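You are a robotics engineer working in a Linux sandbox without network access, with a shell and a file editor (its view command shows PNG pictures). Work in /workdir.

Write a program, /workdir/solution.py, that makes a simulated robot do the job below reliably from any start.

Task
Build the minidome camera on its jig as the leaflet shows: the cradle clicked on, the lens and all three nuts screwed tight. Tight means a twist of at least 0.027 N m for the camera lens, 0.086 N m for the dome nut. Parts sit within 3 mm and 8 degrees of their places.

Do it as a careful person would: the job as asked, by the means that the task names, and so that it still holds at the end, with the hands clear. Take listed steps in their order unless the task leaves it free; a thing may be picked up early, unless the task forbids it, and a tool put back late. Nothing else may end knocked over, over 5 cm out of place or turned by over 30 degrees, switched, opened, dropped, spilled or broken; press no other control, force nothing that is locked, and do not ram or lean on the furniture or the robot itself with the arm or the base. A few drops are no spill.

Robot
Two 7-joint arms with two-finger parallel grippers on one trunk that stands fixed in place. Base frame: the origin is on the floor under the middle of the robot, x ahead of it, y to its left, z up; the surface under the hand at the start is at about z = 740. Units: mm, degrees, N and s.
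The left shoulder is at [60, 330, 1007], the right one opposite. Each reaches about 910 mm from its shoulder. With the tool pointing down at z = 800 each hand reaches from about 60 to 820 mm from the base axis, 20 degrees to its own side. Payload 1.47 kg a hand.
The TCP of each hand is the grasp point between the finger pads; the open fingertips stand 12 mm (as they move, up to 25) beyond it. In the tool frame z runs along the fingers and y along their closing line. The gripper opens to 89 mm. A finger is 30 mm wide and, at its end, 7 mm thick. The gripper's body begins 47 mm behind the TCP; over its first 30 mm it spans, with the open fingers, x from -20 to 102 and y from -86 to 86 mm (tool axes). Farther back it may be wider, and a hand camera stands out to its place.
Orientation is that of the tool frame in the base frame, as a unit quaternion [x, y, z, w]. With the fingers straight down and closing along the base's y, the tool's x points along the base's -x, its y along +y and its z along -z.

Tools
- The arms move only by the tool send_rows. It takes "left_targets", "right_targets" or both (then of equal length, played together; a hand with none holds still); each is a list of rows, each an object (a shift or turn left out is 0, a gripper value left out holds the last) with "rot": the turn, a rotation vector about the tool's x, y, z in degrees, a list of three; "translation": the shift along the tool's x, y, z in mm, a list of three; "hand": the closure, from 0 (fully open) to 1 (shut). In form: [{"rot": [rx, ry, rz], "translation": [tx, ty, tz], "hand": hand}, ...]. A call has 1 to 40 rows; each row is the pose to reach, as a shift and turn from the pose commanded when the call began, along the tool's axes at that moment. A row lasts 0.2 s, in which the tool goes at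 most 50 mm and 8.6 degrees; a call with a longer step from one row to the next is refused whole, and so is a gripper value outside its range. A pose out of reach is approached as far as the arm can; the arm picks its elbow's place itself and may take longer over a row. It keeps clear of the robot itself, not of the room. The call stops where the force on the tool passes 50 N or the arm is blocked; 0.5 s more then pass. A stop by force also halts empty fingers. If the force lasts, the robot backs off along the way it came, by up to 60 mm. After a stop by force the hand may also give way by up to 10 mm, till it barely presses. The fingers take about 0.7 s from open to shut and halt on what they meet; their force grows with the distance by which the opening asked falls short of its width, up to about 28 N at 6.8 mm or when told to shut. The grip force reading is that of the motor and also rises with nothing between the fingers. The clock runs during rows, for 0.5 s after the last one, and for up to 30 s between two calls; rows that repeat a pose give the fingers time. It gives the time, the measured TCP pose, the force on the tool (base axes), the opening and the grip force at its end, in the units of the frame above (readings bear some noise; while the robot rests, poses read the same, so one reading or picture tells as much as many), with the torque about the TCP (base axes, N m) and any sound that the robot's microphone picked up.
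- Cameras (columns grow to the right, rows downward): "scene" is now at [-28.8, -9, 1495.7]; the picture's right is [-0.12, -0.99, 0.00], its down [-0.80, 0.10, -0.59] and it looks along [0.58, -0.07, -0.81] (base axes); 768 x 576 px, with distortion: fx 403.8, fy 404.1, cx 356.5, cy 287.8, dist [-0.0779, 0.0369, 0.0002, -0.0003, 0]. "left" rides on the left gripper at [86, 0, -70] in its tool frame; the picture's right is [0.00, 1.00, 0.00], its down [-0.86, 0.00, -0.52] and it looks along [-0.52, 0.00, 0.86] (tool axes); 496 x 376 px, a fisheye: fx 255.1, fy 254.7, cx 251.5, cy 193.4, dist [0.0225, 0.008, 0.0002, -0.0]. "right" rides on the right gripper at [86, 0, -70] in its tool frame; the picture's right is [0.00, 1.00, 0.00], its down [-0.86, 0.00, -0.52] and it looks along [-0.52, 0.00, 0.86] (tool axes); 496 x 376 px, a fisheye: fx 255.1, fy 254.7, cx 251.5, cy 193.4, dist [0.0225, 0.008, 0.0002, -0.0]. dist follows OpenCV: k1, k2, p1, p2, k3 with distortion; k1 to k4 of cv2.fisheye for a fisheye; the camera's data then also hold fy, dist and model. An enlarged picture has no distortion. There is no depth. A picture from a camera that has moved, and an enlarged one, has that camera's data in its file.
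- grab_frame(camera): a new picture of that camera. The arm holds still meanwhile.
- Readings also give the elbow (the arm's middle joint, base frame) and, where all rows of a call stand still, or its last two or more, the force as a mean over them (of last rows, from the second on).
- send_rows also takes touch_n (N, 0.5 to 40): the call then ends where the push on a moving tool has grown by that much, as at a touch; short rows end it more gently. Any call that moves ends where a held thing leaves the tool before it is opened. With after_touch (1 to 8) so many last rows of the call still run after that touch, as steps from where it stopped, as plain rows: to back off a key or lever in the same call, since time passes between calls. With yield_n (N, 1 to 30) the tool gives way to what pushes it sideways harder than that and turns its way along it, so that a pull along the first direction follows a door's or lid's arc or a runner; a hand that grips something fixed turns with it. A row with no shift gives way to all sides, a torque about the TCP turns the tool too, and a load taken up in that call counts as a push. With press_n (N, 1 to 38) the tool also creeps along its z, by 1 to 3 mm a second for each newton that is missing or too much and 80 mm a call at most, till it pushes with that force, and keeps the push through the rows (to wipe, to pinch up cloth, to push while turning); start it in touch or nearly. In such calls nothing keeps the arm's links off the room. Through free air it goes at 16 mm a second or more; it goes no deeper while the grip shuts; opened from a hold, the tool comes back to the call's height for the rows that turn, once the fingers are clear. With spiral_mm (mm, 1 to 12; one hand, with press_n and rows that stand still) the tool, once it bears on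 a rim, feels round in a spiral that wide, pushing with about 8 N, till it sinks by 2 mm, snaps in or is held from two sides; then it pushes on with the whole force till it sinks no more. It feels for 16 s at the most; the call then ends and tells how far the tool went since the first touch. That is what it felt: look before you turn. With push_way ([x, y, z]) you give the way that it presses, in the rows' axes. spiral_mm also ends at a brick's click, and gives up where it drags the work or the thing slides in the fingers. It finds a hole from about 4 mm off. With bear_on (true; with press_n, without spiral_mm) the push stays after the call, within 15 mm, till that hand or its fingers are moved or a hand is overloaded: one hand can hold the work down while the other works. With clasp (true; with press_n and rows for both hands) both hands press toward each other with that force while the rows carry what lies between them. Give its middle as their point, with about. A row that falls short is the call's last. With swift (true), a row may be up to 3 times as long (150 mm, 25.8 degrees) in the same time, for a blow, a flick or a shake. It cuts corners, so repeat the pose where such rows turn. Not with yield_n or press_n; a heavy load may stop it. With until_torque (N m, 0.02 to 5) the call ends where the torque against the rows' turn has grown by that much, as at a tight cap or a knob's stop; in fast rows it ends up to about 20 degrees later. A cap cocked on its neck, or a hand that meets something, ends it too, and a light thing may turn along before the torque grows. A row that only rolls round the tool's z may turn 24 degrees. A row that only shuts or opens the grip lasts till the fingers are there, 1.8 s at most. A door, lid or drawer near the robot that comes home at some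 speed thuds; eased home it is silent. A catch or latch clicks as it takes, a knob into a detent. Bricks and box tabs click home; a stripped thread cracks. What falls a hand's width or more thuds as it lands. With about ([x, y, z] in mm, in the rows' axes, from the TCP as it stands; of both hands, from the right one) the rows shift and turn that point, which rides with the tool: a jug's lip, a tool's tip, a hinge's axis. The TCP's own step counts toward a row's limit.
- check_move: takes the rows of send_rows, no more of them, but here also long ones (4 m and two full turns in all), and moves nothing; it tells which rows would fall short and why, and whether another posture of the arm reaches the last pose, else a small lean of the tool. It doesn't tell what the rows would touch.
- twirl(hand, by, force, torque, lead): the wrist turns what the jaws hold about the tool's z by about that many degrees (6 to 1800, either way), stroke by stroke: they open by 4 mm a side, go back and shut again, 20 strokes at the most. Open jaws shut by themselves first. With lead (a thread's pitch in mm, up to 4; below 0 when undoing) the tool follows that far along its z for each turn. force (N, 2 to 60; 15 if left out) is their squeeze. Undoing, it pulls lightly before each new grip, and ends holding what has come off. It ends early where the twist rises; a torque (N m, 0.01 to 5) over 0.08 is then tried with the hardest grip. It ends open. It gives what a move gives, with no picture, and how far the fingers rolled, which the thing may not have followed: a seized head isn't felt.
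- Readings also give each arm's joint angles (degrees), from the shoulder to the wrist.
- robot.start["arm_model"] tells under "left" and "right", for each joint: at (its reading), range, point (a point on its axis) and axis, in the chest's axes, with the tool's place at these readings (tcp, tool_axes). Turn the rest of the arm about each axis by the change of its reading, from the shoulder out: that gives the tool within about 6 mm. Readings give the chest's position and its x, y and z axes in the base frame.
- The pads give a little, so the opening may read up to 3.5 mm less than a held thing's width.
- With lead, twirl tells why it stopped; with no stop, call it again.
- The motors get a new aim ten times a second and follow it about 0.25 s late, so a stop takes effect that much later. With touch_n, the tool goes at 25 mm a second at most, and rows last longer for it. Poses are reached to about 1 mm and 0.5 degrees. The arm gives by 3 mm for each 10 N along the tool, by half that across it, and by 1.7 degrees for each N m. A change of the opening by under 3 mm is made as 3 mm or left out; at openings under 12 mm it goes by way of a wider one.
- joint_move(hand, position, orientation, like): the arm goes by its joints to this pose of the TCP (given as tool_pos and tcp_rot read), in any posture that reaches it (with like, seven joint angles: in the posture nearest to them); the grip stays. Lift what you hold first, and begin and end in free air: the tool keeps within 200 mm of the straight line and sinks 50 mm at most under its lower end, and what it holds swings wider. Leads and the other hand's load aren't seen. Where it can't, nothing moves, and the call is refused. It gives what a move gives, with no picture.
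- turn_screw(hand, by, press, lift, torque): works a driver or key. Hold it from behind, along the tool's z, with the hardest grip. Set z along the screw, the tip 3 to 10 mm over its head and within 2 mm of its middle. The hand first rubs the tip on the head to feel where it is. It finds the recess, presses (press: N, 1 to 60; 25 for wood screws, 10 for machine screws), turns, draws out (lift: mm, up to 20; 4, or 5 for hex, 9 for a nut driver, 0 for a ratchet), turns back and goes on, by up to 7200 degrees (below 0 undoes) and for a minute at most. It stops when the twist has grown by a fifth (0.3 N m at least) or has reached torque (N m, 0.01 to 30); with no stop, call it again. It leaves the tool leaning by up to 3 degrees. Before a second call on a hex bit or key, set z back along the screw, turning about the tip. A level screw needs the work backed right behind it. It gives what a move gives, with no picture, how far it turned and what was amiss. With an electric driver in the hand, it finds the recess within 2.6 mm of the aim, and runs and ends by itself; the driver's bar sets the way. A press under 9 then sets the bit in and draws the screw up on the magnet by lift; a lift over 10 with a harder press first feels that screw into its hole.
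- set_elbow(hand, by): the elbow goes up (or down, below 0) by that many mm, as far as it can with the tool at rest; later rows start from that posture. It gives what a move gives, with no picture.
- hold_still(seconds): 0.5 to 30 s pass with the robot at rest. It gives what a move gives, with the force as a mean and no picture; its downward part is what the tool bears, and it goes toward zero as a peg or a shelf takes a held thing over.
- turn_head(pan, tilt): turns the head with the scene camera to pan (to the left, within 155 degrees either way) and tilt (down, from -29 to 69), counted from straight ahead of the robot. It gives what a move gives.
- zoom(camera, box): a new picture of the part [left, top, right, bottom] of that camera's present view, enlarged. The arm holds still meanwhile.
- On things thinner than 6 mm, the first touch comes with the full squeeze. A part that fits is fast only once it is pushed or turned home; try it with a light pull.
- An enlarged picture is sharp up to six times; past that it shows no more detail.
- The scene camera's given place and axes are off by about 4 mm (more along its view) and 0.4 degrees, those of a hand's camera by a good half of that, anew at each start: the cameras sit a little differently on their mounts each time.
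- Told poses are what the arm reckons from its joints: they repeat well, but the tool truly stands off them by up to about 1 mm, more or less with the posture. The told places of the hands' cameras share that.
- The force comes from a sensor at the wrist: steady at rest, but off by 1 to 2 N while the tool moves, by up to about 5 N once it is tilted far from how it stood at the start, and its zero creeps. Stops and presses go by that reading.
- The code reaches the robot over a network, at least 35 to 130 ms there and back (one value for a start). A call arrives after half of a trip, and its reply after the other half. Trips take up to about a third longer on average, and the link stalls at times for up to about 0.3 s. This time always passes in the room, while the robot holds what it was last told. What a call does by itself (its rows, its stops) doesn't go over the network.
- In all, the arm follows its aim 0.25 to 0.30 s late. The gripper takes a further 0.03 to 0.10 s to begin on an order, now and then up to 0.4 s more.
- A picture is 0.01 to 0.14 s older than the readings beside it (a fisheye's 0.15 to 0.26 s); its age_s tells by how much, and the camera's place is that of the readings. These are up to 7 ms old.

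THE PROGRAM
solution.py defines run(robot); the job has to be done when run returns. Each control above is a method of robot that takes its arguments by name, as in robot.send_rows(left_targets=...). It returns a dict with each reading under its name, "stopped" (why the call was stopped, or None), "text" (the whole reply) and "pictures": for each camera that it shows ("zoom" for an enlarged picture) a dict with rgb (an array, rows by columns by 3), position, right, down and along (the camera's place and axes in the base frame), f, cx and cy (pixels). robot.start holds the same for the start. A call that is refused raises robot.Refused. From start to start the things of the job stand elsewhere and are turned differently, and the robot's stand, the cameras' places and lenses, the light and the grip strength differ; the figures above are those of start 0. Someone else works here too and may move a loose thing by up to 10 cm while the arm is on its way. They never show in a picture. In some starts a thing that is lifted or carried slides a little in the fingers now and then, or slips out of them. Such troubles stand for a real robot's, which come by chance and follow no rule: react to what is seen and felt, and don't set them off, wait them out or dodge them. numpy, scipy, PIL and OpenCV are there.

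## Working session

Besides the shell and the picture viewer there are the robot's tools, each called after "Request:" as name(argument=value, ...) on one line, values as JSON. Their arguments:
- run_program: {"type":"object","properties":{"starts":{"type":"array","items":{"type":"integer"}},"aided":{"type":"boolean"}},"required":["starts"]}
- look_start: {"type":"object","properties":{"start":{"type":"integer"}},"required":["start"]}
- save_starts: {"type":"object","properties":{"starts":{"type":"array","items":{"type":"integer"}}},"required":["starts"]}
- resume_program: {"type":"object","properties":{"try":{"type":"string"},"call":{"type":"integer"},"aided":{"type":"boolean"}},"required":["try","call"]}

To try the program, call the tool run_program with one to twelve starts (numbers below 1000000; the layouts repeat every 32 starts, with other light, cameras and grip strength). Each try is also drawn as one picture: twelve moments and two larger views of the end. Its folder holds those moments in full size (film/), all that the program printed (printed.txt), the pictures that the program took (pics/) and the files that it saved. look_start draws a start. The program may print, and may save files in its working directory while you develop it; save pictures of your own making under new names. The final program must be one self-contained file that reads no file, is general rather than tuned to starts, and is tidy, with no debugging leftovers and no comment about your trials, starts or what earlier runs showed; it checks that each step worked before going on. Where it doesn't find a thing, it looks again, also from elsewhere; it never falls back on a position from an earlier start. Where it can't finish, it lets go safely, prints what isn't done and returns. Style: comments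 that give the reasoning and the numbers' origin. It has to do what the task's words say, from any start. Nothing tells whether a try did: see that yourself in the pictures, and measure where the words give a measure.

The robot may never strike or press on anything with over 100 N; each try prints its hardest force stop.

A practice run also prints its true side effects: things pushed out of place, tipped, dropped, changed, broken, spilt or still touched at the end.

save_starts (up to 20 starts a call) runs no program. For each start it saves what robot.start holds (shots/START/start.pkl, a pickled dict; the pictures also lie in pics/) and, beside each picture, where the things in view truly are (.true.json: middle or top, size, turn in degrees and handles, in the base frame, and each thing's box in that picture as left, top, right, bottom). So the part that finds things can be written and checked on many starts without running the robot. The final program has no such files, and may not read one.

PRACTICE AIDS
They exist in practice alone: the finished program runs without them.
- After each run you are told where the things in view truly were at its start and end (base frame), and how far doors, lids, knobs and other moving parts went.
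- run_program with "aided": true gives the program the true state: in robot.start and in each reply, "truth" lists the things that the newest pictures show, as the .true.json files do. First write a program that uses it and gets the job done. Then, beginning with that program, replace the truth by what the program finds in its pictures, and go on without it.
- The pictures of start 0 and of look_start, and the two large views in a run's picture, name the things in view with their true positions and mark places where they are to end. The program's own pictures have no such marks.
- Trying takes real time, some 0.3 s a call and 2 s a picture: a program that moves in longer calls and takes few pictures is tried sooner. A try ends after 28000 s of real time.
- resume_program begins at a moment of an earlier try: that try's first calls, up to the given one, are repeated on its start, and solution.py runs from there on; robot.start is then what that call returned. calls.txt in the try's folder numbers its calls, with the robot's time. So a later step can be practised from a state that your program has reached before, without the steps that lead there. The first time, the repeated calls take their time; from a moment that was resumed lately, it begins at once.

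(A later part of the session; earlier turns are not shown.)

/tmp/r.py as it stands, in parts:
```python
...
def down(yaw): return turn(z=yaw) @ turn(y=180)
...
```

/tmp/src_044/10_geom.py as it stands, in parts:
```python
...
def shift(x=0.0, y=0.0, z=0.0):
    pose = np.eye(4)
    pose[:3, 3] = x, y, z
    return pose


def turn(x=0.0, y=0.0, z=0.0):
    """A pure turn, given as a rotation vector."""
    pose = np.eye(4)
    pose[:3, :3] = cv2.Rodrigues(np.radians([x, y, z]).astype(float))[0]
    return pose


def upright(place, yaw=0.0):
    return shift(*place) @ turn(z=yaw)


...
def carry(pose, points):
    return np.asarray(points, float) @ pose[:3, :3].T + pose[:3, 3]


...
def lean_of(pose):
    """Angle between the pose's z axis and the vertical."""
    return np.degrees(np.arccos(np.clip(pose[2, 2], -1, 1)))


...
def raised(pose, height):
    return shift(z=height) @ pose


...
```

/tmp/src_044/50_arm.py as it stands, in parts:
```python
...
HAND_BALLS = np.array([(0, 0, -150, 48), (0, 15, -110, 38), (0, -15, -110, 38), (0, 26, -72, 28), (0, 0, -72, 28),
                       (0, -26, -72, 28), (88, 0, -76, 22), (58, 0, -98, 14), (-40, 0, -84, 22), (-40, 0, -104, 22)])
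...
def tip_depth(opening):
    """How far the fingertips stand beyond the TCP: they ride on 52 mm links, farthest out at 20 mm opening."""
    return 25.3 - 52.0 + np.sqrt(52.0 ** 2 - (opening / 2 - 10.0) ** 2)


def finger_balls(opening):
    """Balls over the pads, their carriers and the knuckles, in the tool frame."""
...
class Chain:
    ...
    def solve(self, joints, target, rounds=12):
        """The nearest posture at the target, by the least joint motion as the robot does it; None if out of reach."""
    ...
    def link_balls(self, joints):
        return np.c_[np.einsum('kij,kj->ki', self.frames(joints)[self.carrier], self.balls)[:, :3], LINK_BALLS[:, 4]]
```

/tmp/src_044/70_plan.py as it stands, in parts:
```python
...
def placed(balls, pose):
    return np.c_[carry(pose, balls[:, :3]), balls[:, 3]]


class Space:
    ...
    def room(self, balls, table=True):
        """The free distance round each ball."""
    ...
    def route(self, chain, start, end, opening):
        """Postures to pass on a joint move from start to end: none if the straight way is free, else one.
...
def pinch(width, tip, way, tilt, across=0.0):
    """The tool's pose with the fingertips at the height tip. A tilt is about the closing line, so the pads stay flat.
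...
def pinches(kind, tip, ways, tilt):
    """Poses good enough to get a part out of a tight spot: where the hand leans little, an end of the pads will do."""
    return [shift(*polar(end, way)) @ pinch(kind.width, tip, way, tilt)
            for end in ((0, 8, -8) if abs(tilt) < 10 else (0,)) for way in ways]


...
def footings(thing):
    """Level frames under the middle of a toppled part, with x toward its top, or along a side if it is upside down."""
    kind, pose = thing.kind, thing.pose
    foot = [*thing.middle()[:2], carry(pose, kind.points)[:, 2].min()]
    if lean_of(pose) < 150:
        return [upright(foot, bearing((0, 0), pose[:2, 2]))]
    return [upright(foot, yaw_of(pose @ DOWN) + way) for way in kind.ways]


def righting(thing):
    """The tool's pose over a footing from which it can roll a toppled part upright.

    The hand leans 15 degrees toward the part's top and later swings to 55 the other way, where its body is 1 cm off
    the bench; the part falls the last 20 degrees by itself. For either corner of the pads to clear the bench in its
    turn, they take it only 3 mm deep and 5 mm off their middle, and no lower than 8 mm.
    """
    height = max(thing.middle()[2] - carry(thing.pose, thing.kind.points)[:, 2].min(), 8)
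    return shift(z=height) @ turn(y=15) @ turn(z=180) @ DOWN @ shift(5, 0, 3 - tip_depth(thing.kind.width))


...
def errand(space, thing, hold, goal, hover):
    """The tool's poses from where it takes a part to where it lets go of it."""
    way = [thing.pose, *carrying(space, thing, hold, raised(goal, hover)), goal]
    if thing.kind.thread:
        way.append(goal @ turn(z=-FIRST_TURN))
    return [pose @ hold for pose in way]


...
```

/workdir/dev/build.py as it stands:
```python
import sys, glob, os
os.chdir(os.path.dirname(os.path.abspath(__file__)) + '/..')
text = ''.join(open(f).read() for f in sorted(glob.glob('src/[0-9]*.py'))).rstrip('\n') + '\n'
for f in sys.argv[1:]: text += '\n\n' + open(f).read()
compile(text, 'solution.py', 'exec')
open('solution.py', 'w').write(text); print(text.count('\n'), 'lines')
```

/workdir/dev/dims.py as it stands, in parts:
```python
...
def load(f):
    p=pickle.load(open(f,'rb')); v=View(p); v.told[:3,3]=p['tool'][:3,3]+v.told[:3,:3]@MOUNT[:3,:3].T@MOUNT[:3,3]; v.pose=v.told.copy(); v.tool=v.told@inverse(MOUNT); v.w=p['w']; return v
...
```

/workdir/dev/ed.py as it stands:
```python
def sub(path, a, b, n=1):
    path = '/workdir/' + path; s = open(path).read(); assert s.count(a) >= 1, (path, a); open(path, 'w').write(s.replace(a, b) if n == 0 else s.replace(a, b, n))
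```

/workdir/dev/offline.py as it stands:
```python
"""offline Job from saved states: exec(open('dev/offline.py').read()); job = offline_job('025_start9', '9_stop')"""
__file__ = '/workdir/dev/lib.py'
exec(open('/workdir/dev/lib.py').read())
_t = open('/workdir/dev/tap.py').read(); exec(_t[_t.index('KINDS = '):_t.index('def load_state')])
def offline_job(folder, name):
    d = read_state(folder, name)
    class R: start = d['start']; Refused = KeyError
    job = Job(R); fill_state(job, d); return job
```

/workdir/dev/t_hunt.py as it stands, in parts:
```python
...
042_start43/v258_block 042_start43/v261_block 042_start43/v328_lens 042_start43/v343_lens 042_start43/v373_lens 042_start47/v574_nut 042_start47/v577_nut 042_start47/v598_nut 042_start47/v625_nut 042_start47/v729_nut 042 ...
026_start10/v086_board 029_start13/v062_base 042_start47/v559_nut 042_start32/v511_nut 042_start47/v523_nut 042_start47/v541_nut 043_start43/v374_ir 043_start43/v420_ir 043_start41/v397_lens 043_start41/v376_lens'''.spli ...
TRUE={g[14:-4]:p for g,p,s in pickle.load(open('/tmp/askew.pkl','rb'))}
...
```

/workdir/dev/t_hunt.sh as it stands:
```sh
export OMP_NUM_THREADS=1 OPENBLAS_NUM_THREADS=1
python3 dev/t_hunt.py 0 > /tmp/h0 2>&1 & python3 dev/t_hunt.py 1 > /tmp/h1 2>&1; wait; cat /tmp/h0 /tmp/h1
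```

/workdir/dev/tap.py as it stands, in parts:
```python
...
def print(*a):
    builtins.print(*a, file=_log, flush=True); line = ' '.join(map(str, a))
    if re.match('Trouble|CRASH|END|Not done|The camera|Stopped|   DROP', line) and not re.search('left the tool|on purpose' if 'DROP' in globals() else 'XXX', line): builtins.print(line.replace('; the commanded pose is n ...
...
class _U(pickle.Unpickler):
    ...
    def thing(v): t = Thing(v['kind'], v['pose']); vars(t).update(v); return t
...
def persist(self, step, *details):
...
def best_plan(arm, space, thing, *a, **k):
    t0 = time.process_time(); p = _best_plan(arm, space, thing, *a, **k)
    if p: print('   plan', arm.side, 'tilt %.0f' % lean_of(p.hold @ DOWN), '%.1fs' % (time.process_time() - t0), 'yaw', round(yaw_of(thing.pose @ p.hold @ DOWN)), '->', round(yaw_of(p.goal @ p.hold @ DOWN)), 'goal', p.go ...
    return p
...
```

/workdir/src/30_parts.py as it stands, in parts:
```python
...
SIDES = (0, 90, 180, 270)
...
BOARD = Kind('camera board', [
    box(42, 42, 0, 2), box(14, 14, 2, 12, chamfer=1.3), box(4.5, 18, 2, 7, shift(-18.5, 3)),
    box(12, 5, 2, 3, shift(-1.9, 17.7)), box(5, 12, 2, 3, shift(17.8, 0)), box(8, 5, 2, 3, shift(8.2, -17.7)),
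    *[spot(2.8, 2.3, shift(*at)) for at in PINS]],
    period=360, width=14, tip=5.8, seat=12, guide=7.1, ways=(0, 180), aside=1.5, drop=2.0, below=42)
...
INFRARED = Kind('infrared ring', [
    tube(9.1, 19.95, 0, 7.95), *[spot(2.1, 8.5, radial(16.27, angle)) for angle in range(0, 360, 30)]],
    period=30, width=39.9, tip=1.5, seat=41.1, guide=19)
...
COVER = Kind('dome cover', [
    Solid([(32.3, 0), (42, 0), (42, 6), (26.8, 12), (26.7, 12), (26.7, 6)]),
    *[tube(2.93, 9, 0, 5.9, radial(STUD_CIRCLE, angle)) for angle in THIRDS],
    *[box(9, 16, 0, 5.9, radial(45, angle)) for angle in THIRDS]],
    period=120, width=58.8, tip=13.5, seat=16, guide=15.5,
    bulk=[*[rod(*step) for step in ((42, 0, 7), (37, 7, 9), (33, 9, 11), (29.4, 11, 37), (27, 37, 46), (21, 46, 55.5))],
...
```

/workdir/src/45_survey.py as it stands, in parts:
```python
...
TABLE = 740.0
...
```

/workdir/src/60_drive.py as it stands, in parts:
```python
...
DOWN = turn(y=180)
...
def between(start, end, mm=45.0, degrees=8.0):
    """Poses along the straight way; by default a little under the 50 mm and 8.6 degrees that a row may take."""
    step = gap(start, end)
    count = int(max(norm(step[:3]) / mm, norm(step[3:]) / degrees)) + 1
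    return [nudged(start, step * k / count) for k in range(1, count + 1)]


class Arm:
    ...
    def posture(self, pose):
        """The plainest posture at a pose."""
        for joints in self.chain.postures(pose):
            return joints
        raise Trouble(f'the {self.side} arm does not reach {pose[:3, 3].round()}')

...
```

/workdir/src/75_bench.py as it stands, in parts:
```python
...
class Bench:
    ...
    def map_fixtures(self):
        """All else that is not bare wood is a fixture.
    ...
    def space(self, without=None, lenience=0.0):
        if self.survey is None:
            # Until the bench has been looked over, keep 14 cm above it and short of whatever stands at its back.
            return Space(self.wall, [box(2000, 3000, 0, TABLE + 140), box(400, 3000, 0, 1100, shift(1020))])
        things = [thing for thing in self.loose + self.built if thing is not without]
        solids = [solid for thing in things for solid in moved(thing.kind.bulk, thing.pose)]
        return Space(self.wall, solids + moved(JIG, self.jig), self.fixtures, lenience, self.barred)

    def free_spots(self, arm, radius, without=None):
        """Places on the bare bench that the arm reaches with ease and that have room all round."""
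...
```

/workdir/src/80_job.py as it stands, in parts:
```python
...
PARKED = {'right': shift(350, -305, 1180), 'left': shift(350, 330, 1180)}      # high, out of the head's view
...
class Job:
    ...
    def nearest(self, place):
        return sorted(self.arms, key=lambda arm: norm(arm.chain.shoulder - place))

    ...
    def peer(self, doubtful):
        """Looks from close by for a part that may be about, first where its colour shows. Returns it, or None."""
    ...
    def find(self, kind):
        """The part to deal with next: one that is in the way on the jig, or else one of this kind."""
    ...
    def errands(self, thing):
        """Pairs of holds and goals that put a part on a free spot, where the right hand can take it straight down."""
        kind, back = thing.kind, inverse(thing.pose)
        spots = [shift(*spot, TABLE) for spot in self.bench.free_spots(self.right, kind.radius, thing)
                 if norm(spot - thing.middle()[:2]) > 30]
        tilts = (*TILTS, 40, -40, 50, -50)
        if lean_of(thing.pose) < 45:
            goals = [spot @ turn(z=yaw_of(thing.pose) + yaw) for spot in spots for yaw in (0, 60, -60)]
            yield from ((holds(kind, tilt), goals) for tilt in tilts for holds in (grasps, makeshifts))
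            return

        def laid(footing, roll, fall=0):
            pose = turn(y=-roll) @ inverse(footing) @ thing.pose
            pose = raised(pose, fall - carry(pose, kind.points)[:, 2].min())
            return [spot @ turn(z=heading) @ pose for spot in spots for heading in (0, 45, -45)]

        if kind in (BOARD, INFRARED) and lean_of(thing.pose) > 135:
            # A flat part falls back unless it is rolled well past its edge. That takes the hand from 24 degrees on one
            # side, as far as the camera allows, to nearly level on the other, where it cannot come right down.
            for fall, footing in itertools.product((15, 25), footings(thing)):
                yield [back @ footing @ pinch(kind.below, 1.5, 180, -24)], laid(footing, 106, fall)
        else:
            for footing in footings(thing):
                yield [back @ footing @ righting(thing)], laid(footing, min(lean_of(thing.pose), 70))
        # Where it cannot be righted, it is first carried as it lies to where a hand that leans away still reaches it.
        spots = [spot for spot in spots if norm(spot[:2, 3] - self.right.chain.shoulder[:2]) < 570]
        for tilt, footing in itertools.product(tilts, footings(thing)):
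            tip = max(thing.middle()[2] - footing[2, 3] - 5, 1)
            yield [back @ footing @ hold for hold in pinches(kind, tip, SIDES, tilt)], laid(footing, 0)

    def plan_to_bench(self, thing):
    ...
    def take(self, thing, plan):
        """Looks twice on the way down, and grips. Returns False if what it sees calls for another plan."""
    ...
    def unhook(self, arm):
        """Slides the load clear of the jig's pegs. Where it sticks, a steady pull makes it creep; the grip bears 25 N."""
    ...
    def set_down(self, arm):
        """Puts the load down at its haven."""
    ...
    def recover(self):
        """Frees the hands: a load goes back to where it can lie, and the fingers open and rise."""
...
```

```bash
cd /workdir; cat > /tmp/e1.py <<'E'
exec(open('dev/ed.py').read())
sub('src/80_job.py', '''        if kind in (BOARD, INFRARED) and lean_of(thing.pose) > 135:
            # A flat part falls back unless it is rolled well past its edge. That takes the hand from 24 degrees on one
            # side, as far as the camera allows, to nearly level on the other, where it cannot come right down.
            for fall, footing in itertools.product((15, 25), footings(thing)):
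                yield [back @ footing @ pinch(kind.below, 1.5, 180, -24)], laid(footing, 106, fall)
        else:
''', '''        if kind in (BOARD, INFRARED) and lean_of(thing.pose) > 165:
            # A flat part falls back unless it is rolled well past its edge. That takes the hand from as far as it can
            # lean one way to 48 degrees the other, where its camera keeps it from coming right down.
            for footing in footings(thing):
                yield [back @ footing @ pinch(kind.below, 1.0, 0, 58)], laid(footing, 106, fall=20)
        else:
''')
sub('src/80_job.py', '''            yield [back @ footing @ hold for hold in pinches(kind, tip, SIDES, tilt)], laid(footing, 0)''',
'''            ways = SIDES if kind.radius < 25 else (0, 180)      # only a small part can be taken end to end
            yield [back @ footing @ hold for hold in pinches(kind, tip, ways, tilt)], laid(footing, 0)''')
sub('src/70_plan.py', "3 - tip_depth(thing.kind.width))", "3 - tip_depth(thing.kind.below))")
sub('src/70_plan.py', "    if lean_of(pose) < 150:", "    if lean_of(pose) < 165:")
E
python3 /tmp/e1.py; OMP_NUM_THREADS=1 timeout 500 python3 /tmp/d10.py 040_start1
```

```text
    infrared ring at [-15. 124.  -8.] lean 180 heading -165 left lean 74 low 760 span 40 len 0.0 0s
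    infrared ring at [149.  32.  -8.] lean 180 heading 83 left lean 74 low 760 span 40 len 0.0 0s
    infrared ring at [-73.  39.   4.] lean 180 heading -170 left lean 74 low 760 span 40 len 0.0 0s
    infrared ring at [ -66. -154.   -8.] lean 180 heading 54 right lean 74 low 760 span 40 len 0.0 0s
    infrared ring at [-100.   84.   -8.] lean 180 heading -131 left lean 74 low 760 span 40 len 0.0 0s
    infrared ring at [-133.  -21.   -8.] lean 180 heading -68 right lean 74 low 760 span 40 len 0.0 0s
    infrared ring at [-63. 102.  -8.] lean 180 heading -39 left lean 74 low 760 span 40 len 0.0 1s
    infrared ring at [ 22. 155.  -8.] lean 180 heading 44 left lean 74 low 760 span 40 len 0.0 3s
    camera board at [144.  56.  -6.] lean 180 heading -59 left lean 180 low 740 span 42 len 0.0 2s
    camera board at [ 65. -25.   8.] lean 148 heading 131 right lean 148 low 740 span 42 len 0.0 1s
    camera board at [-164.    0.   -6.] lean 180 heading -27 right lean 74 low 760 span 42 len 0.0 0s
    camera board at [122.  -4.  -6.] lean 180 heading -14 right lean 180 low 740 span 42 len 0.0 4s
    camera board at [-140.    2.   -6.] lean 180 heading 11 right lean 74 low 760 span 42 len 0.0 0s
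    camera board at [-123.   73.   -4.] lean 148 heading -104 left lean 78 low 740 span 42 len 0.0 0s
    camera board at [121. 107.  -6.] lean 180 heading 82 - 0s
    camera board at [158. -32.  -6.] lean 180 heading 131 left lean 180 low 740 span 42 len 0.0 2s
    dome cover at [162. -45.  20.] lean 116 heading 54 - 0s
    dome cover at [ 128. -106.   20.] lean 116 heading -64 - 0s
    dome cover at [-16. 160.  20.] lean 116 heading -166 left lean 46 low 740 span 59 len 0.0 0s
    dome cover at [-103.  -90.   20.] lean 116 heading 10 right lean 46 low 740 span 59 len 0.0 0s
    dome cover at [134.  14.  20.] lean 116 heading -87 - 0s
    dome cover at [137.  61.  20.] lean 116 heading 124 left lean 116 low 740 span 59 len 0.0 0s
    dome cover at [ 4. 77. 32.] lean 116 heading -40 left lean 116 low 740 span 59 len 2.5 0s
    dome cover at [-103. -105.   20.] lean 116 heading -15 right lean 46 low 740 span 59 len 0.0 0s
```

```bash
cd /workdir; cat > dev/tail_flip.py <<'E'
KEEP = True
LIMIT = 1500
def topple(job, kind, tip, tilt, roll, fall):
    for _ in range(4):
        thing = job.current = job.find(kind); space = job.bench.space(thing)
        spots = job.bench.free_spots(job.right, kind.radius + 10, thing)
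        plan = None
        for arm in job.nearest(thing.pose[:3, 3]):
            for way in list(kind.ways)[::2 if kind is not BOARD else 1]:
                hold = pinch(kind.width, tip, way, tilt); pose = turn(y=-roll) @ turn(z=-way)
                pose = raised(pose, TABLE + fall - carry(pose, kind.points)[:, 2].min())
                plan = plan or best_plan(arm, space, thing, [hold], [shift(*s) @ turn(z=h) @ pose for s in spots for h in (0, 45, -45, 90, -90)], 10.0, 0)
        moved_only = not plan
        plan = plan or job.plan_to_bench(thing)
        if job.take(thing, plan):
            thing.haven = plan.goal; job.set_down(plan.arm); job.bench.map_fixtures()
            if not moved_only: builtins.print('TOPPLED', kind.name, plan.goal[:3, 3]); return
def rescue(self, kind):
    for n in range(6):
        thing = self.current = self.find(kind)
        if thing.level and self.peer(thing) and thing.level: builtins.print('LEVEL', kind.name, 'after', n); return
        builtins.print('  ', kind.name, 'lean %.0f' % lean_of(thing.pose))
        plan = self.plan_to_bench(thing)
        if self.take(thing, plan): thing.haven = plan.goal; self.unhook(plan.arm); self.set_down(plan.arm)
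def build(self, to_do):
    self.persist(self.find_jig)
    for arm in self.arms: self.persist(self.feel_bench, arm)
    for kind, *how in ((INFRARED, 1.0, 58, 106, 20), (COVER, 22, 40, 95, 0), (BOARD, 5, 58, 106, 20)):
        try: topple(self, kind, *how)
        except Trouble as t: print('Trouble (topple)', t); self.recover()
        self.stale = True; self.current = None
        self.persist(rescue.__get__(self), kind); self.current = None
Job.build = build
E
python3 dev/build.py dev/tap.py dev/tail_flip.py; python3 - <<'E'
import re
s=open('/workdir/dev/t_hunt.py').read()
s=s.replace("043_start41/v376_lens'''","043_start41/v376_lens 044_start41/v196_cradle 044_start41/v245_cradle 044_start43/v160_board 044_start45/v661_cover'''")
s=s.replace("NONE=","TRUE['044_start41/v196_cradle']=TRUE['044_start41/v245_cradle']=shift(648.5,-21.7,780.5)@turn(z=93)@turn(y=73)@shift(z=-9.5); TRUE['044_start43/v160_board']=pickle.load(open('/tmp/board43.pkl','rb')); TRUE['044_start45/v661_cover']=pickle.load(open('/tmp/cover45.pkl','rb'))\nNONE=")
open('/workdir/dev/t_hunt.py','w').write(s)
E
nohup sh dev/t_hunt.sh > /tmp/hunt.out 2>&1 &
```

```text
2318 lines
```

Request:
run_program(starts=[33,36])

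```text
start 33: the program ran to its end; ended at 410 s after 181 calls; force stops 0; side effects: none; picture: runs/045_start33/film.png
truly, at the start (base frame, mm): dome base middle [396.0, 86.0, 756.0], turned -75.0 degrees; blue sealing ring middle [748.0, 151.0, 754.0], turned -90.0 degrees; camera board middle [621.0, 213.0, 746.0], turned 15.0 degrees; sensor block middle [529.0, 334.0, 750.0], turned -146.0 degrees; infrared ring middle [788.0, -149.0, 744.0], turned -62.0 degrees; lens hood middle [493.0, -310.0, 745.0], turned 61.0 degrees; dome cover middle [673.0, -210.0, 768.0], turned -100.0 degrees; sensor cradle middle [562.0, 256.0, 749.0], turned 90.0 degrees; camera lens middle [668.0, 106.0, 749.0], turned 149.0 degrees; dome nut middle [776.0, -362.0, 747.0], turned 165.0 degrees; dome nut middle [506.0, -360.0, 747.0], turned 90.0 degrees; dome nut middle [579.0, -405.0, 747.0], turned -21.0 degrees; yellow network plug middle [661.0, 426.0, 746.0], turned -90.0 degrees
truly, at the end (base frame, mm): dome base middle [396.0, 86.0, 756.0], turned -75.0 degrees; blue sealing ring middle [748.0, 151.0, 754.0], turned -90.0 degrees; camera board middle [621.0, 213.0, 746.0], turned 15.0 degrees; sensor block middle [529.0, 334.0, 750.0], turned -146.0 degrees; lens hood middle [493.0, -310.0, 745.0], turned 61.0 degrees; dome cover middle [638.0, -228.0, 763.0], turned 142.0 degrees; sensor cradle middle [562.0, 256.0, 749.0], turned 90.0 degrees; camera lens middle [668.0, 106.0, 749.0], turned 149.0 degrees; dome nut middle [776.0, -362.0, 747.0], turned 165.0 degrees; dome nut middle [506.0, -360.0, 747.0], turned 90.0 degrees; dome nut middle [579.0, -405.0, 747.0], turned -21.0 degrees; drying sachet carton middle [878.0, -414.0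, 757.0], turned -152.0 degrees; dome screw carton middle [988.0, -314.0, 777.0], turned -87.0 degrees; leaflet middle [945.0, -39.0, 873.0], turned -90.0 degrees; grommet carton middle [983.0, -414.0, 777.0], turned -96.0 degrees
TOPPLED infrared ring [ 420.   -160.    781.37]
   infrared ring lean 180
Trouble: stopped in row 2 (right hand): the arm was blocked (forearm on something outside)
Trouble: stopped in row 1 (right hand): the arm was blocked (forearm on something outside)
Trouble: stopped in row 1 (right hand): the arm was blocked (forearm on something outside)
LEVEL infrared ring after 0
TOPPLED dome cover [ 660.   -260.    803.22]
Trouble: no free way for the right arm
Trouble: no free way for the right arm
Trouble: no free way for the right arm
Trouble: no free way for the right arm
Trouble: no free way for the right arm
Trouble: no free way for the right arm
Trouble: no free way for the right arm
Trouble: no free way for the right arm
Trouble: no free way for the right arm
Trouble: no free way for the right arm
Trouble: no free way for the right arm
Trouble: no free way for the right arm
Trouble: no free way for the right arm
Trouble: no free way for the right arm
Trouble: no free way for the right arm
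Trouble: no free way for the right arm
Stopped: no further way to try
Not done: the dome base, the sealing ring, the camera board, the sensor cradle, the sensor block, the camera l
END t 410 real 711

start 36: the program ran to its end; ended at 970 s after 355 calls; force stops 0; side effects: none; picture: runs/045_start36/film.png
truly, at the start (base frame, mm): dome base middle [468.0, 176.0, 756.0], turned 24.0 degrees; blue sealing ring middle [748.0, 151.0, 754.0], turned -90.0 degrees; camera board middle [602.0, 299.0, 746.0], turned 20.0 degrees; sensor block middle [712.0, 318.0, 750.0], turned 134.0 degrees; infrared ring middle [583.0, -280.0, 744.0], turned 165.0 degrees; lens hood middle [597.0, -203.0, 745.0], turned -90.0 degrees; dome cover middle [734.0, -204.0, 768.0], turned 42.0 degrees; sensor cradle middle [788.0, 44.0, 749.0], turned -40.0 degrees; camera lens middle [471.0, -198.0, 749.0], turned 25.0 degrees; dome nut middle [715.0, -323.0, 747.0], turned 37.0 degrees; dome nut middle [820.0, -315.0, 747.0], turned -156.0 degrees; dome nut middle [608.0, -160.0, 747.0], turned -93.0 degrees
truly, at the end (base frame, mm): dome base middle [468.0, 176.0, 756.0], turned 24.0 degrees; blue sealing ring middle [748.0, 151.0, 754.0], turned -90.0 degrees; camera board middle [515.0, -271.0, 760.0], turned -95.0 degrees; sensor block middle [712.0, 318.0, 750.0], turned 134.0 degrees; infrared ring middle [363.0, -183.0, 744.0], turned -142.0 degrees; lens hood middle [597.0, -203.0, 745.0], turned -90.0 degrees; dome cover middle [395.0, -35.0, 768.0], turned -40.0 degrees; sensor cradle middle [788.0, 44.0, 749.0], turned -40.0 degrees; camera lens middle [471.0, -198.0, 749.0], turned 25.0 degrees; dome nut middle [715.0, -323.0, 747.0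], turned 37.0 degrees; dome nut middle [820.0, -315.0, 747.0], turned -156.0 degrees; dome nut middle [608.0, -160.0, 747.0], turned -93.0 degrees; leaflet middle [945.0, -39.0, 873.0], turned -90.0 degrees; dome screw carton middle [988.0, -314.0, 777.0], turned -87.0 degrees
TOPPLED infrared ring [ 440.   -280.    781.37]
   infrared ring lean 180
Trouble: stopped in row 2 (right hand): the arm was blocked (forearm on something outside)
Trouble: stopped in row 1 (right hand): the arm was blocked (forearm on something outside)
Trouble: stopped in row 1 (right hand): the arm was blocked (forearm on something outside)
LEVEL infrared ring after 0
TOPPLED dome cover [400.   -20.   803.22]
   dome cover lean 115
LEVEL dome cover after 1
TOPPLED camera board [ 520.   -280.    781.88]
Trouble: the camera board is nowhere to be seen
Trouble: the camera board is nowhere to be seen
Trouble: the camera board is nowhere to be seen
Trouble: the camera board is nowhere to be seen
END t 970 real 1509
```

```bash
cd /workdir; cat /tmp/hunt.out; sed -n '/TOPPLED infrared/,$p' runs/045_start33/printed.txt | head -3; awk '/== rescue ir/{f=1} f' runs/045_start33/log.txt | cut -c1-220 | grep -v "turn_head\|^ *stock" | head -90
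```

```text
043_start41/v397_lens 40 6 W
{'+': 25, '-': 0, 'W': 1, 'n': 4, 'F': 0} 488s
042_start32/v584_nut 16 2 W
029_start13/v062_base 16 4 W
{'+': 24, '-': 0, 'W': 2, 'n': 4, 'F': 0} 447s
TOPPLED infrared ring [ 420.   -160.    781.37]
   infrared ring lean 180
Trouble: stopped in row 2 (right hand): the arm was blocked (forearm on something outside)
== rescue ir after call 69 t 139 real 216
   70   143s r joint_move  dq 1 -> [350.4, -305.3, 1180.2] F[-0.3, -0.3, 0.0] Tz-0.010 w53.8/0 
   81   159s r joint_move  dq 1 -> [422.6, -193.0, 869.9] F[0.0, 0.0, 0.3] Tz0.010 w53.8/0 
   82   160s r 1 rows hand 0.00  -> [422.7, -193.1, 869.8] F[0.1, 0.0, 0.0] Tz0.010 w88.9/0 
      blots 83 [[423.0, -193.0, 744.0]]
      see 84 ir loose MISSING [ 422.67 -192.53  740.  ] moved [0. 0. 0. 0.] | L 0.53 z+1.0 F 0.53 z+0.9 l0.0 S 0.20 z+14.3 l3.3 S 0.13 z+25.6 l91.2 S 0.27 z+17.3 l178.5 S 0.21 z+10.7 l11.6 S 0.19 z+10.9 l18.1 | 48.9s
      see 85 ir loose ok ASKEW 180.0 [ 423.17 -192.29  748.51] moved [ 0.53  0.48  8.51 -0.  ] | L 0.57 z+0.8 F 0.57 z+0.8 l0.0 S 0.57 z+0.8 l0.0 S 0.32 z+13.7 l74.4 S 0.90 z+8.8 l180.0 | 24.5s
   plan right tilt 122 0.1s yaw 40 -> 45 goal [ 414.21 -165.78  779.15] [ 37.  71. -19.  40.   2. 127. 161.] 
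   86   220s r joint_move  dq 3 -> [496.2, -130.6, 819.3] F[-0.2, 0.0, -0.5] Tz0.050 w88.9/0 
   87   221s r 1 rows hand 0.39  -> [496.2, -130.6, 818.4] F[-0.4, 0.0, -0.3] Tz0.060 w53.8/0 
      see 88 ir loose ok ASKEW 179.9 [ 424.48 -190.85  748.55] moved [1.3  1.44 0.03 0.1 ] | L 0.81 z-0.2 F 0.81 z-0.2 l0.1 | 0.8s
   89   223s r 4 rows  -> [441.8, -175.9, 774.2] F[0.1, 0.0, -0.4] Tz0.030 w53.8/0 
      see 90 ir loose ok ASKEW 179.9 [ 424.21 -191.34  748.54] moved [-0.26 -0.49 -0.   -2.91] | L 0.85 z-0.5 F 0.85 z-0.5 l0.1 | 0.9s
   91   225s r 1 rows  -> [439.4, -179.6, 772.0] F[0.1, 0.1, -0.4] Tz0.030 w53.8/0 
   92   227s r 4 rows {'touch_n': 6} -> [432.5, -185.2, 766.0] F[-0.2, -0.2, -0.2] Tz0.030 w53.8/0 
   93   228s r 1 rows hand 0.53  -> [432.5, -185.2, 766.0] F[-0.2, 0.0, -0.4] Tz0.050 w42.1/0 
   94   229s r 2 rows {'touch_n': 3} -> [432.1, -185.0, 765.7] F[1.1, -0.4, 2.0] Tz0.070 w42.1/1 
   95   230s r 3 rows hand 1.00  -> [432.0, -185.2, 765.8] F[-0.2, -0.1, 0.0] Tz0.010 w40.2/24 
   96   235s r 18 rows  -> [401.0, -179.0, 794.6] F[0.1, -0.1, -0.1] Tz0.020 w40.2/24 
   97   238s r 10 rows {'touch_n': 4.0} -> [401.0, -179.1, 781.7] F[-0.1, 0.0, 0.0] Tz0.000 w40.2/25 
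      lowered to -2.9
   98   238s r 1 rows hand 0.39  -> [401.0, -179.0, 781.7] F[0.0, -0.1, 0.0] Tz0.010 w53.8/0 
   99   240s r 4 rows  -> [400.7, -179.2, 803.6] F[-0.3, -0.2, -0.1] Tz0.000 w53.8/0 
  100   242s r 2 rows  -> [399.4, -167.2, 834.2] F[0.1, -0.3, -0.1] Tz0.040 w53.8/0 stopped in row 2 (right hand): the arm was blocked (forearm on something outside); the commanded pose is now the measured one the right 
Trouble: stopped in row 2 (right hand): the arm was blocked (forearm on something outside); the commanded pose is now the measured one
  101   243s r 1 rows hand 0.33  -> [399.4, -167.1, 834.2] F[0.0, 0.0, -0.2] Tz0.010 w60.1/0  stops so far=1
  102   245s r 1 rows  -> [398.4, -155.6, 843.1] F[-0.3, -0.2, -0.1] Tz0.000 w60.1/0 stopped in row 1 (right hand): the arm was blocked (forearm on something outside); the commanded pose is now the measured one the right
Trouble: stopped in row 1 (right hand): the arm was blocked (forearm on something outside); the commanded pose is now the measured one
  103   246s r 1 rows hand 0.26  -> [398.4, -155.5, 843.0] F[-0.4, -0.1, -0.1] Tz-0.020 w65.9/0  stops so far=2
  104   247s r 1 rows  -> [397.7, -143.5, 852.9] F[0.3, -0.3, 0.1] Tz0.050 w65.9/0 stopped in row 1 (right hand): the arm was blocked (forearm on something outside); the commanded pose is now the measured one the right f
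Trouble: stopped in row 1 (right hand): the arm was blocked (forearm on something outside); the commanded pose is now the measured one
  105   248s r 1 rows hand 0.19  -> [397.8, -143.4, 852.9] F[0.3, -0.2, 0.1] Tz0.040 w72.2/0  stops so far=3
  106   249s r 1 rows  -> [397.4, -143.1, 865.1] F[-0.2, 0.0, 0.0] Tz-0.020 w72.2/0  the right forearm leant on something, up to 15 N= stops so far=3
  107   252s r joint_move  dq 1 -> [311.2, 52.0, 1050.7] F[0.4, 0.1, -0.3] Tz0.060 w72.2/0  the right forearm leant on something, up to 16 N= stops so far=3
  108   254s r joint_move  dq 1 -> [349.9, -305.7, 1179.9] F[0.0, -0.4, -0.4] Tz0.000 w72.2/0  stops so far=3
  119   269s r joint_move  dq 2 -> [395.8, -180.3, 869.9] F[0.0, -0.1, 0.0] Tz0.000 w72.2/0  stops so far=3
  120   270s r 1 rows hand 0.00  -> [395.7, -180.3, 870.0] F[0.0, -0.3, -0.2] Tz0.000 w88.9/0  stops so far=3
      blots 121 [[397.0, -181.0, 744.0]]
      see 122 ir loose MISSING [ 396.72 -180.64  740.  ] moved [0. 0. 0. 0.] | L 0.94 z+0.9 F 0.95 z+0.8 l0.2 S 0.27 z+0.8 l0.2 S 0.15 z+31.7 l89.6 S 0.26 z+16.8 l179.8 S 0.27 z+0.8 l0.2 S 0.20 z+10.0 l27.2 | 53.3s
      see 123 ir loose ok [ 396.33 -180.4   740.  ] moved [0.28 0.53 0.   0.04] | L 0.97 z+0.7 F 0.97 z+0.7 l0.2 | 0.7s
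   plan right tilt 0 0.0s yaw 140 -> 140 goal [ 660. -260.  740.] [11. 33. -0. 87.  0. 60. 51.] 
  124   309s r joint_move  dq 1 -> [662.8, -210.5, 874.6] F[-0.2, -0.4, -0.9] Tz0.010 w88.9/0  stops so far=3
  125   310s r 1 rows hand 0.18  -> [662.6, -209.9, 874.8] F[0.0, -0.1, -0.4] Tz0.010 w72.9/0  stops so far=3
      see 126 cover loose ok [ 662.38 -208.46  740.  ] moved [-0.76  1.34  0.    0.09] | L 0.85 z+0.9 F 0.85 z+0.8 l0.3 | 0.5s
  127   312s r 4 rows  -> [662.1, -208.5, 825.3] F[-0.3, 0.0, 0.0] Tz0.000 w72.9/0  stops so far=3
      see 128 cover loose ok [ 662.16 -208.32  740.  ] moved [-0.21  0.14  0.   -0.02] | L 0.90 z+0.9 F 0.90 z+0.9 l0.1 | 0.5s
  129   314s r 1 rows  -> [662.4, -208.6, 820.2] F[-0.1, -0.1, -0.5] Tz0.020 w72.9/0  stops so far=3
  130   317s r 13 rows {'touch_n': 6} -> [662.0, -208.5, 774.7] F[-0.2, -0.3, 0.0] Tz0.010 w72.9/0  stops so far=3
  131   318s r 3 rows hand 1.00  -> [662.0, -208.4, 776.1] F[-1.1, -0.4, 2.1] Tz0.040 w58.9/24  stops so far=3
  132   320s r 7 rows  -> [659.8, -259.9, 785.8] F[-0.1, 0.0, -1.1] Tz0.000 w58.9/24  stops so far=3
  133   323s r 10 rows {'touch_n': 4.0} -> [660.5, -259.8, 776.1] F[0.1, 0.0, 0.2] Tz0.020 w58.9/24 stopped in row 10 (right hand): TOUCH stops so far=3
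  134   324s r 3 rows {'touch_n': 4.0} -> [660.8, -259.8, 776.1] F[-0.1, -0.1, 0.0] Tz0.020 w58.9/24 stopped in row 3 (right hand): TOUCH stops so far=3
      lowered to -0.0
  135   325s r 1 rows hand 0.18  -> [660.7, -259.8, 776.1] F[0.0, -0.3, -0.3] Tz0.010 w73.3/0  stops so far=3
  136   327s r 6 rows  -> [661.0, -260.0, 833.5] F[0.0, -0.2, -0.2] Tz0.000 w73.3/0  stops so far=3
  137   328s r 1 rows  -> [659.9, -260.3, 865.3] F[0.2, -0.5, -0.1] Tz0.000 w73.3/0  stops so far=3
   plan right tilt 0 0.0s yaw 140 -> 140 goal [460. -60. 740.] [ 7. 31. -0. 90.  0. 59. 47.] 
  138   333s r joint_move  dq 2 -> [659.9, -260.3, 875.6] F[0.3, -0.5, -0.4] Tz0.000 w73.3/0  stops so far=3
  139   334s r 1 rows hand 0.18  -> [659.9, -260.3, 875.6] F[0.1, -0.4, -0.5] Tz0.000 w73.3/0  stops so far=3
      see 140 cover loose ok [ 660.54 -260.23  740.  ] moved [ 0.54 -0.23  0.    0.06] | L 0.84 z+1.1 F 0.84 z+1.0 l0.3 | 0.4s
  141   336s r 4 rows  -> [660.5, -260.1, 825.4] F[-0.2, -0.3, -0.3] Tz0.010 w73.3/0  stops so far=3
      see 142 cover loose ok [ 660.78 -260.1   740.  ] moved [ 0.23  0.14  0.   -0.01] | L 0.88 z+0.8 F 0.88 z+0.8 l0.1 | 0.4s
  143   337s r 1 rows  -> [660.7, -260.1, 820.1] F[-0.1, -0.4, -0.3] Tz0.010 w73.3/0  stops so far=3
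  144   340s r 13 rows {'touch_n': 6} -> [660.9, -260.2, 775.2] F[0.1, -0.2, -0.3] Tz0.010 w73.3/0  stops so far=3
  145   342s r 3 rows hand 1.00  -> [660.9, -260.3, 775.2] F[0.2, -0.3, -0.2] Tz-0.010 w58.9/24  stops so far=3
  146   345s r 13 rows  -> [460.0, -60.5, 784.8] F[-0.2, -0.2, -0.9] Tz0.010 w58.9/24  stops so far=3
  147   348s r 10 rows {'touch_n': 4.0} -> [460.5, -59.9, 775.2] F[0.2, -0.3, -0.4] Tz0.010 w58.9/24 stopped in row 10 (right hand): TOUCH stops so far=3
  148   349s r 3 rows {'touch_n': 4.0} -> [460.7, -59.8, 775.2] F[0.1, -0.2, 0.0] Tz0.010 w58.9/24 stopped in row 3 (right hand): TOUCH stops so far=3
      lowered to 0.0
  149   350s r 1 rows hand 0.18  -> [460.7, -59.8, 775.2] F[0.2, -0.3, -0.2] Tz0.010 w73.3/0  stops so far=3
  150   352s r 6 rows  -> [461.2, -59.9, 832.1] F[0.0, 0.0, -0.4] Tz0.000 w73.3/0  stops so far=3
  151   352s r 1 rows  -> [459.8, -60.4, 865.5] F[-0.5, -0.1, 0.0] Tz0.000 w73.3/0  stops so far=3
   plan right tilt 40 0.5s yaw -70 -> 0 goal [ 660.   -260.    803.22] [   7.   14.    4.  122.   45.   61. -129.] 
  152   363s r joint_move  dq 4 -> [482.8, -122.5, 863.7] F[0.0, -0.4, 0.0] Tz-0.010 w73.3/0  stops so far=3
  153   364s r 1 rows hand 0.18  -> [482.8, -122.4, 863.6] F[0.0, -0.3, -0.1] Tz0.000 w73.3/0  stops so far=3
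      see 154 cover loose ok [461.53 -60.77 740.  ] moved [ 1.53 -0.77  0.    0.04] | L 0.89 z+0.1 F 0.89 z+0.1 l0.1 | 0.4s
  155   366s r 4 rows  -> [472.6, -93.3, 826.4] F[0.1, -0.3, -0.5] Tz0.010 w73.3/0  stops so far=3
      see 156 cover loose ok [461.37 -60.96 740.  ] moved [-0.16 -0.2   0.   -0.01] | L 0.89 z+0.3 F 0.89 z+0.3 l0.5 | 0.4s
  157   367s r 1 rows  -> [472.2, -90.0, 822.2] F[0.2, -0.7, -0.3] Tz0.000 w73.3/0  stops so far=3
  158   370s r 13 rows {'touch_n': 6} -> [461.5, -62.5, 787.7] F[0.0, -0.3, -0.3] Tz0.000 w73.3/0  stops so far=3
  159   372s r 3 rows hand 1.00  -> [461.6, -62.6, 787.8] F[0.1, -0.6, 0.0] Tz0.010 w58.9/24  stops so far=3
  160   377s r 20 rows  -> [612.3, -259.7, 810.9] F[0.1, -0.2, -1.0] Tz0.040 w57.7/24  stops so far=3
  161   380s r 10 rows {'touch_n': 4.0} -> [613.0, -259.8, 799.6] F[0.0, -0.2, 0.2] Tz0.050 w57.7/25 stopped in row 10 (right hand): TOUCH stops so far=3
  162   381s r 2 rows {'touch_n': 4.0} -> [612.9, -259.8, 799.4] F[-0.5, -0.2, 2.1] Tz0.040 w57.7/24  stops so far=3
      lowered to -1.6
  163   382s r 1 rows hand 0.18  -> [613.0, -259.5, 798.7] F[0.0, -0.4, 0.1] Tz0.050 w73.3/0  stops so far=3
  164   384s r 6 rows  -> [613.2, -259.7, 855.3] F[0.0, -0.2, -0.3] Tz0.030 w73.3/0  stops so far=3
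  165   384s r 1 rows  -> [613.1, -259.8, 865.7] F[-0.2, -0.4, -0.2] Tz0.060 w73.3/0  stops so far=3
== rescue cover after call 165 t 384 real 681
Trouble: no free way for the right arm
```

View /workdir/runs/045_start33/film.png

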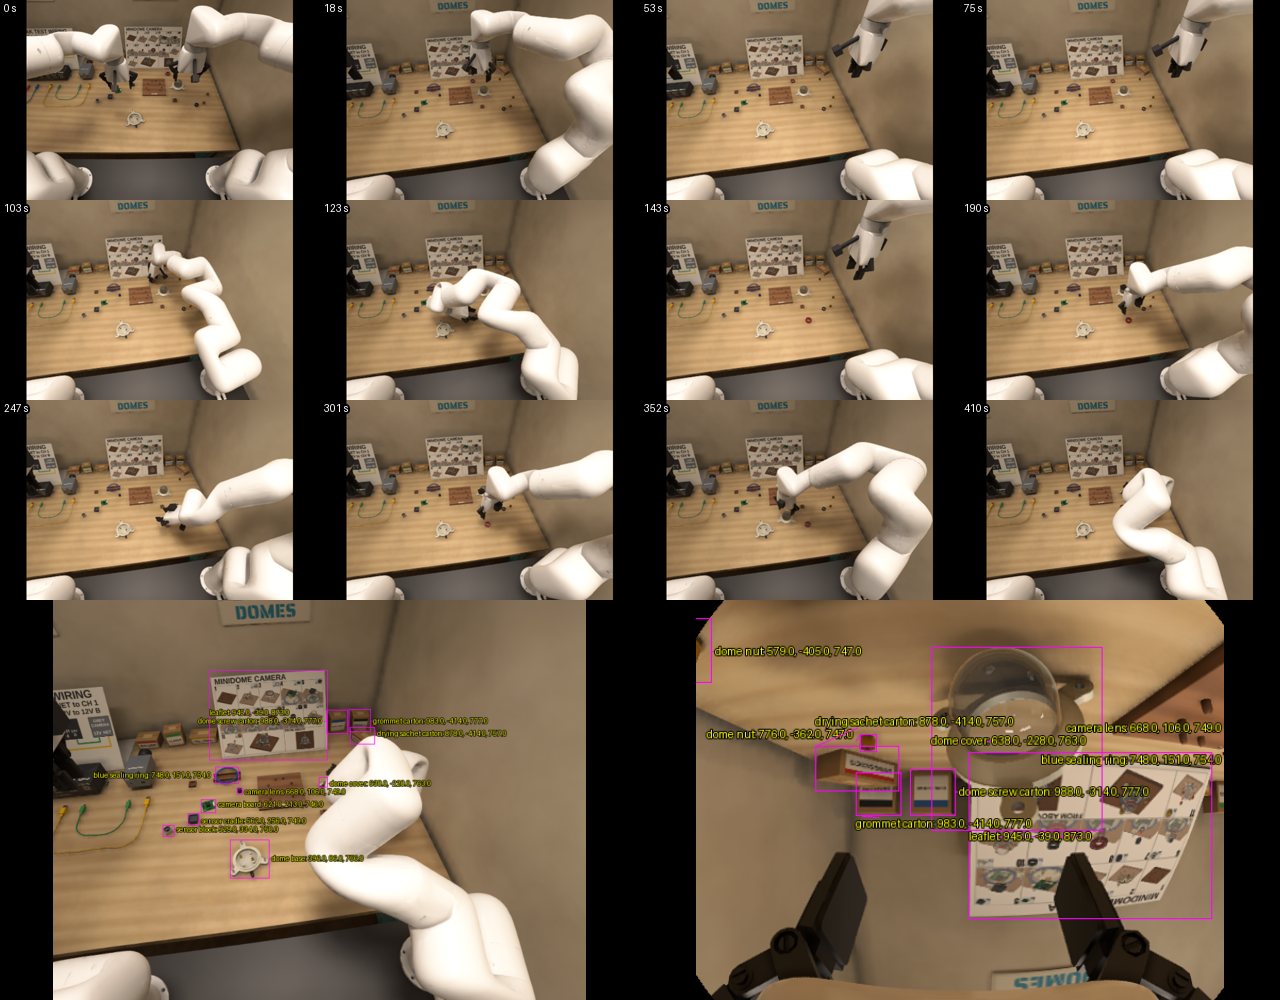

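```bash
cd /workdir; cat > /tmp/d11.py <<'E'
exec(open('/workdir/dev/offline.py').read())
job=offline_job('040_start1','0_base'); b=job.bench; arm=job.right
t=next(t for t in b.loose if t.kind is COVER); t.pose=upright([461.4,-61,740],-70)
hold=pinch(58.8,22,0,40); pose=turn(y=-95); pose=raised(pose,740-carry(pose,COVER.points)[:,2].min()); goal=shift(660,-260)@pose
sp=b.space(t); j=np.array([7,14,4,122,45,61,-129.])
way=errand(sp,t,hold,goal,10)
for p in [*between(arm.chain.pose(j),way[0]),*way[1:],*between(way[-1],raised(way[-1],865-way[-1][2,3]))]: j=arm.chain.solve(j,p)
print(j.round(),arm.chain.pose(j)[:3,3]); t.pose=goal; sp=b.space()
end=arm.posture(PARKED['right']@turn(z=-90)@DOWN); print(end.round())
def parts(j):
    ch=arm.chain; tool=ch.pose(j); l=sp.room(ch.link_balls(j)); h=sp.room(placed(HAND_BALLS,tool)); f=sp.room(placed(finger_balls(73),tool))
    return '%.1f(%d) %.1f(%d) %.1f'%(l.min()-15,l.argmin(),h.min()-8,h.argmin(),f.min()-15)
for s in np.r_[0,.02,np.arange(.05,1.01,.1)]: print('%.2f'%s,parts(j+(end-j)*s),arm.chain.pose(j+(end-j)*s)[:3,3].round())
c=time.process_time(); print(sp.route(arm.chain,j,end,73),time.process_time()-c)
E
OMP_NUM_THREADS=1 python3 /tmp/d11.py; grep -v -E "^ +[0-9]+ +[0-9]+s " runs/045_start36/log.txt | cut -c1-250 | awk '/== rescue board/{f=1} f' | head -20
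```

```text
[  72.   60.  -79.  140.  -36.  -52. -102.] [ 612.94 -260.    865.03]
[  5. -31.  -0. 110.   0. 101. -85.]
0.00 82.7(9) 64.0(6) 24.8 [ 613. -260.  865.]
0.02 80.5(9) 60.4(6) 12.3 [ 618. -269.  861.]
0.05 77.7(9) 56.1(6) -4.9 [ 624. -283.  855.]
0.15 73.0(9) 36.9(3) -11.1 [ 638. -320.  840.]
0.25 72.6(9) 35.3(6) 7.6 [ 641. -345.  835.]
0.35 73.2(9) 42.1(6) 28.1 [ 636. -359.  844.]
0.45 72.2(9) 68.0(6) 50.6 [ 624. -363.  869.]
0.55 42.1(3) 77.8(8) 76.4 [ 604. -360.  910.]
0.65 18.1(3) 76.3(8) 91.6 [ 574. -353.  964.]
0.75 1.8(2) 78.5(8) 105.7 [ 530. -343. 1028.]
0.85 -4.4(2) 85.4(8) 120.8 [ 470. -331. 1094.]
0.95 0.4(2) 98.9(9) 138.2 [ 393. -315. 1155.]
None 0.8271644779999999
== rescue board after call 177 t 404 real 689
   stock base(467,173) cover(387,-45) ring(747,151) ir(363,-185) nut(821,-315) nut(716,-323) nut(608,-161) cradle(788,45) block(710,319) hood(597,-205) lens(472,-199) board?(533,-279)  wall -484
      blots 191 [[502.0, -273.0, 746.0]]
      see 192 board loose MISSING [ 502.06 -273.44  740.  ] moved [0. 0. 0. 0.] | L 0.18 z-5.0 F 0.19 z-6.0 l1.0 S 0.17 z+2.8 l5.7 S 0.23 z+17.9 l146.3 S 0.19 z+15.8 l174.5 S 0.13 z+9.4 l18.3 S 0.50 z-12.4 l57.7 | 28.7s
      see 193 board loose MISSING [ 533.17 -278.72  740.  ] moved [0. 0. 0. 0.] | L 0.19 z+2.4 F 0.20 z+1.5 l2.7 S 0.15 z-0.4 l8.1 S 0.48 z+16.4 l151.7 S 0.19 z+16.4 l171.9 S 0.14 z+25.7 l18.6 S 0.20 z+18.9 l55.9 | 34.8s
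      see 197 board loose MISSING ASKEW 0.0 [650.07 -39.48 752.  ] moved [0. 0. 0. 0.] | L 0.12 z+2.0 F 0.10 z+6.8 l10.2 S 0.15 z-15.5 l10.0 S 0.35 z+14.5 l158.3 S 0.37 z+12.8 l179.2 S 0.15 z-14.8 l3.4 S 0.26 z+5.0 l25.6 | 40.2s
Trouble: the camera board is nowhere to be seen
   stock base(467,173) cover(387,-45) ring(747,151) ir(363,-185) nut(821,-315) nut(716,-323) nut(608,-161) cradle(788,45) block(710,319) hood(597,-205) lens(472,-199) MISSING wall -485
      see 234 board loose MISSING ASKEW 0.0 [650.07 -39.48 752.  ] moved [0. 0. 0. 0.] | L 0.17 z-1.0 F 0.17 z+2.1 l2.3 S 0.13 z-22.6 l7.5 S 0.44 z+18.0 l157.2 S 0.37 z+17.3 l158.8 S 0.17 z-3.2 l10.6 S 0.21 z+25.7 l37.5 | 52.0s
Trouble: the camera board is nowhere to be seen
   stock base(467,173) cover(387,-45) ring(747,151) ir(363,-185) nut(821,-315) nut(608,-161) nut(716,-323) cradle(788,45) block(710,319) hood(597,-204) lens(472,-199) board?(534,-280)  wall -485
      see 271 board loose MISSING [ 534.39 -279.52  740.  ] moved [0. 0. 0. 0.] | L 0.22 z-3.5 F 0.20 z-4.2 l2.4 S 0.25 z+4.2 l7.7 S 0.34 z+7.8 l152.5 S 0.30 z+13.4 l174.1 S 0.28 z+3.5 l22.9 S 0.31 z+15.6 l58.9 | 57.2s
      see 275 board loose MISSING ASKEW 0.0 [650.07 -39.48 752.  ] moved [0. 0. 0. 0.] | L 0.16 z-5.1 F 0.18 z-6.9 l3.1 S 0.19 z-9.0 l5.0 S 0.48 z+15.2 l153.7 S 0.39 z+19.6 l172.6 S 0.14 z-8.7 l19.5 S 0.25 z+10.6 l35.4 | 44.3s
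Trouble: the camera board is nowhere to be seen
   stock base(467,173) cover(387,-45) ring(747,151) ir(363,-185) nut(821,-315) nut(608,-161) nut(716,-323) cradle(788,45) block(710,319) hood(597,-205) lens(472,-199) board?(535,-279)  wall -484
      blots 311 [[502.0, -273.0, 746.0]]
      see 312 board loose MISSING [ 501.65 -273.25  740.  ] moved [0. 0. 0. 0.] | L 0.18 z-2.9 F 0.17 z-2.7 l3.2 S 0.15 z-0.2 l4.6 S 0.42 z+1.5 l158.6 S 0.21 z+15.7 l170.6 S 0.16 z+3.1 l8.0 S 0.46 z-18.6 l60.9 | 33.8s
      see 313 board loose MISSING [ 534.57 -279.38  740.  ] moved [0. 0. 0. 0.] | L 0.27 z+1.7 F 0.25 z+4.8 l3.9 S 0.16 z+1.3 l6.1 S 0.51 z+14.0 l152.8 S 0.25 z+25.5 l169.2 S 0.19 z-2.8 l11.3 S 0.24 z+17.6 l59.5 | 33.1s
      see 317 board loose MISSING ASKEW 0.0 [650.07 -39.48 752.  ] moved [0. 0. 0. 0.] | L 0.12 z+10.0 F 0.12 z+8.1 l11.7 S 0.17 z-14.8 l17.2 S 0.39 z+15.0 l142.2 S 0.38 z+13.0 l178.3 S 0.16 z-13.7 l7.7 S 0.24 z+3.3 l27.7 | 31.0s
Trouble: the camera board is nowhere to be seen
```

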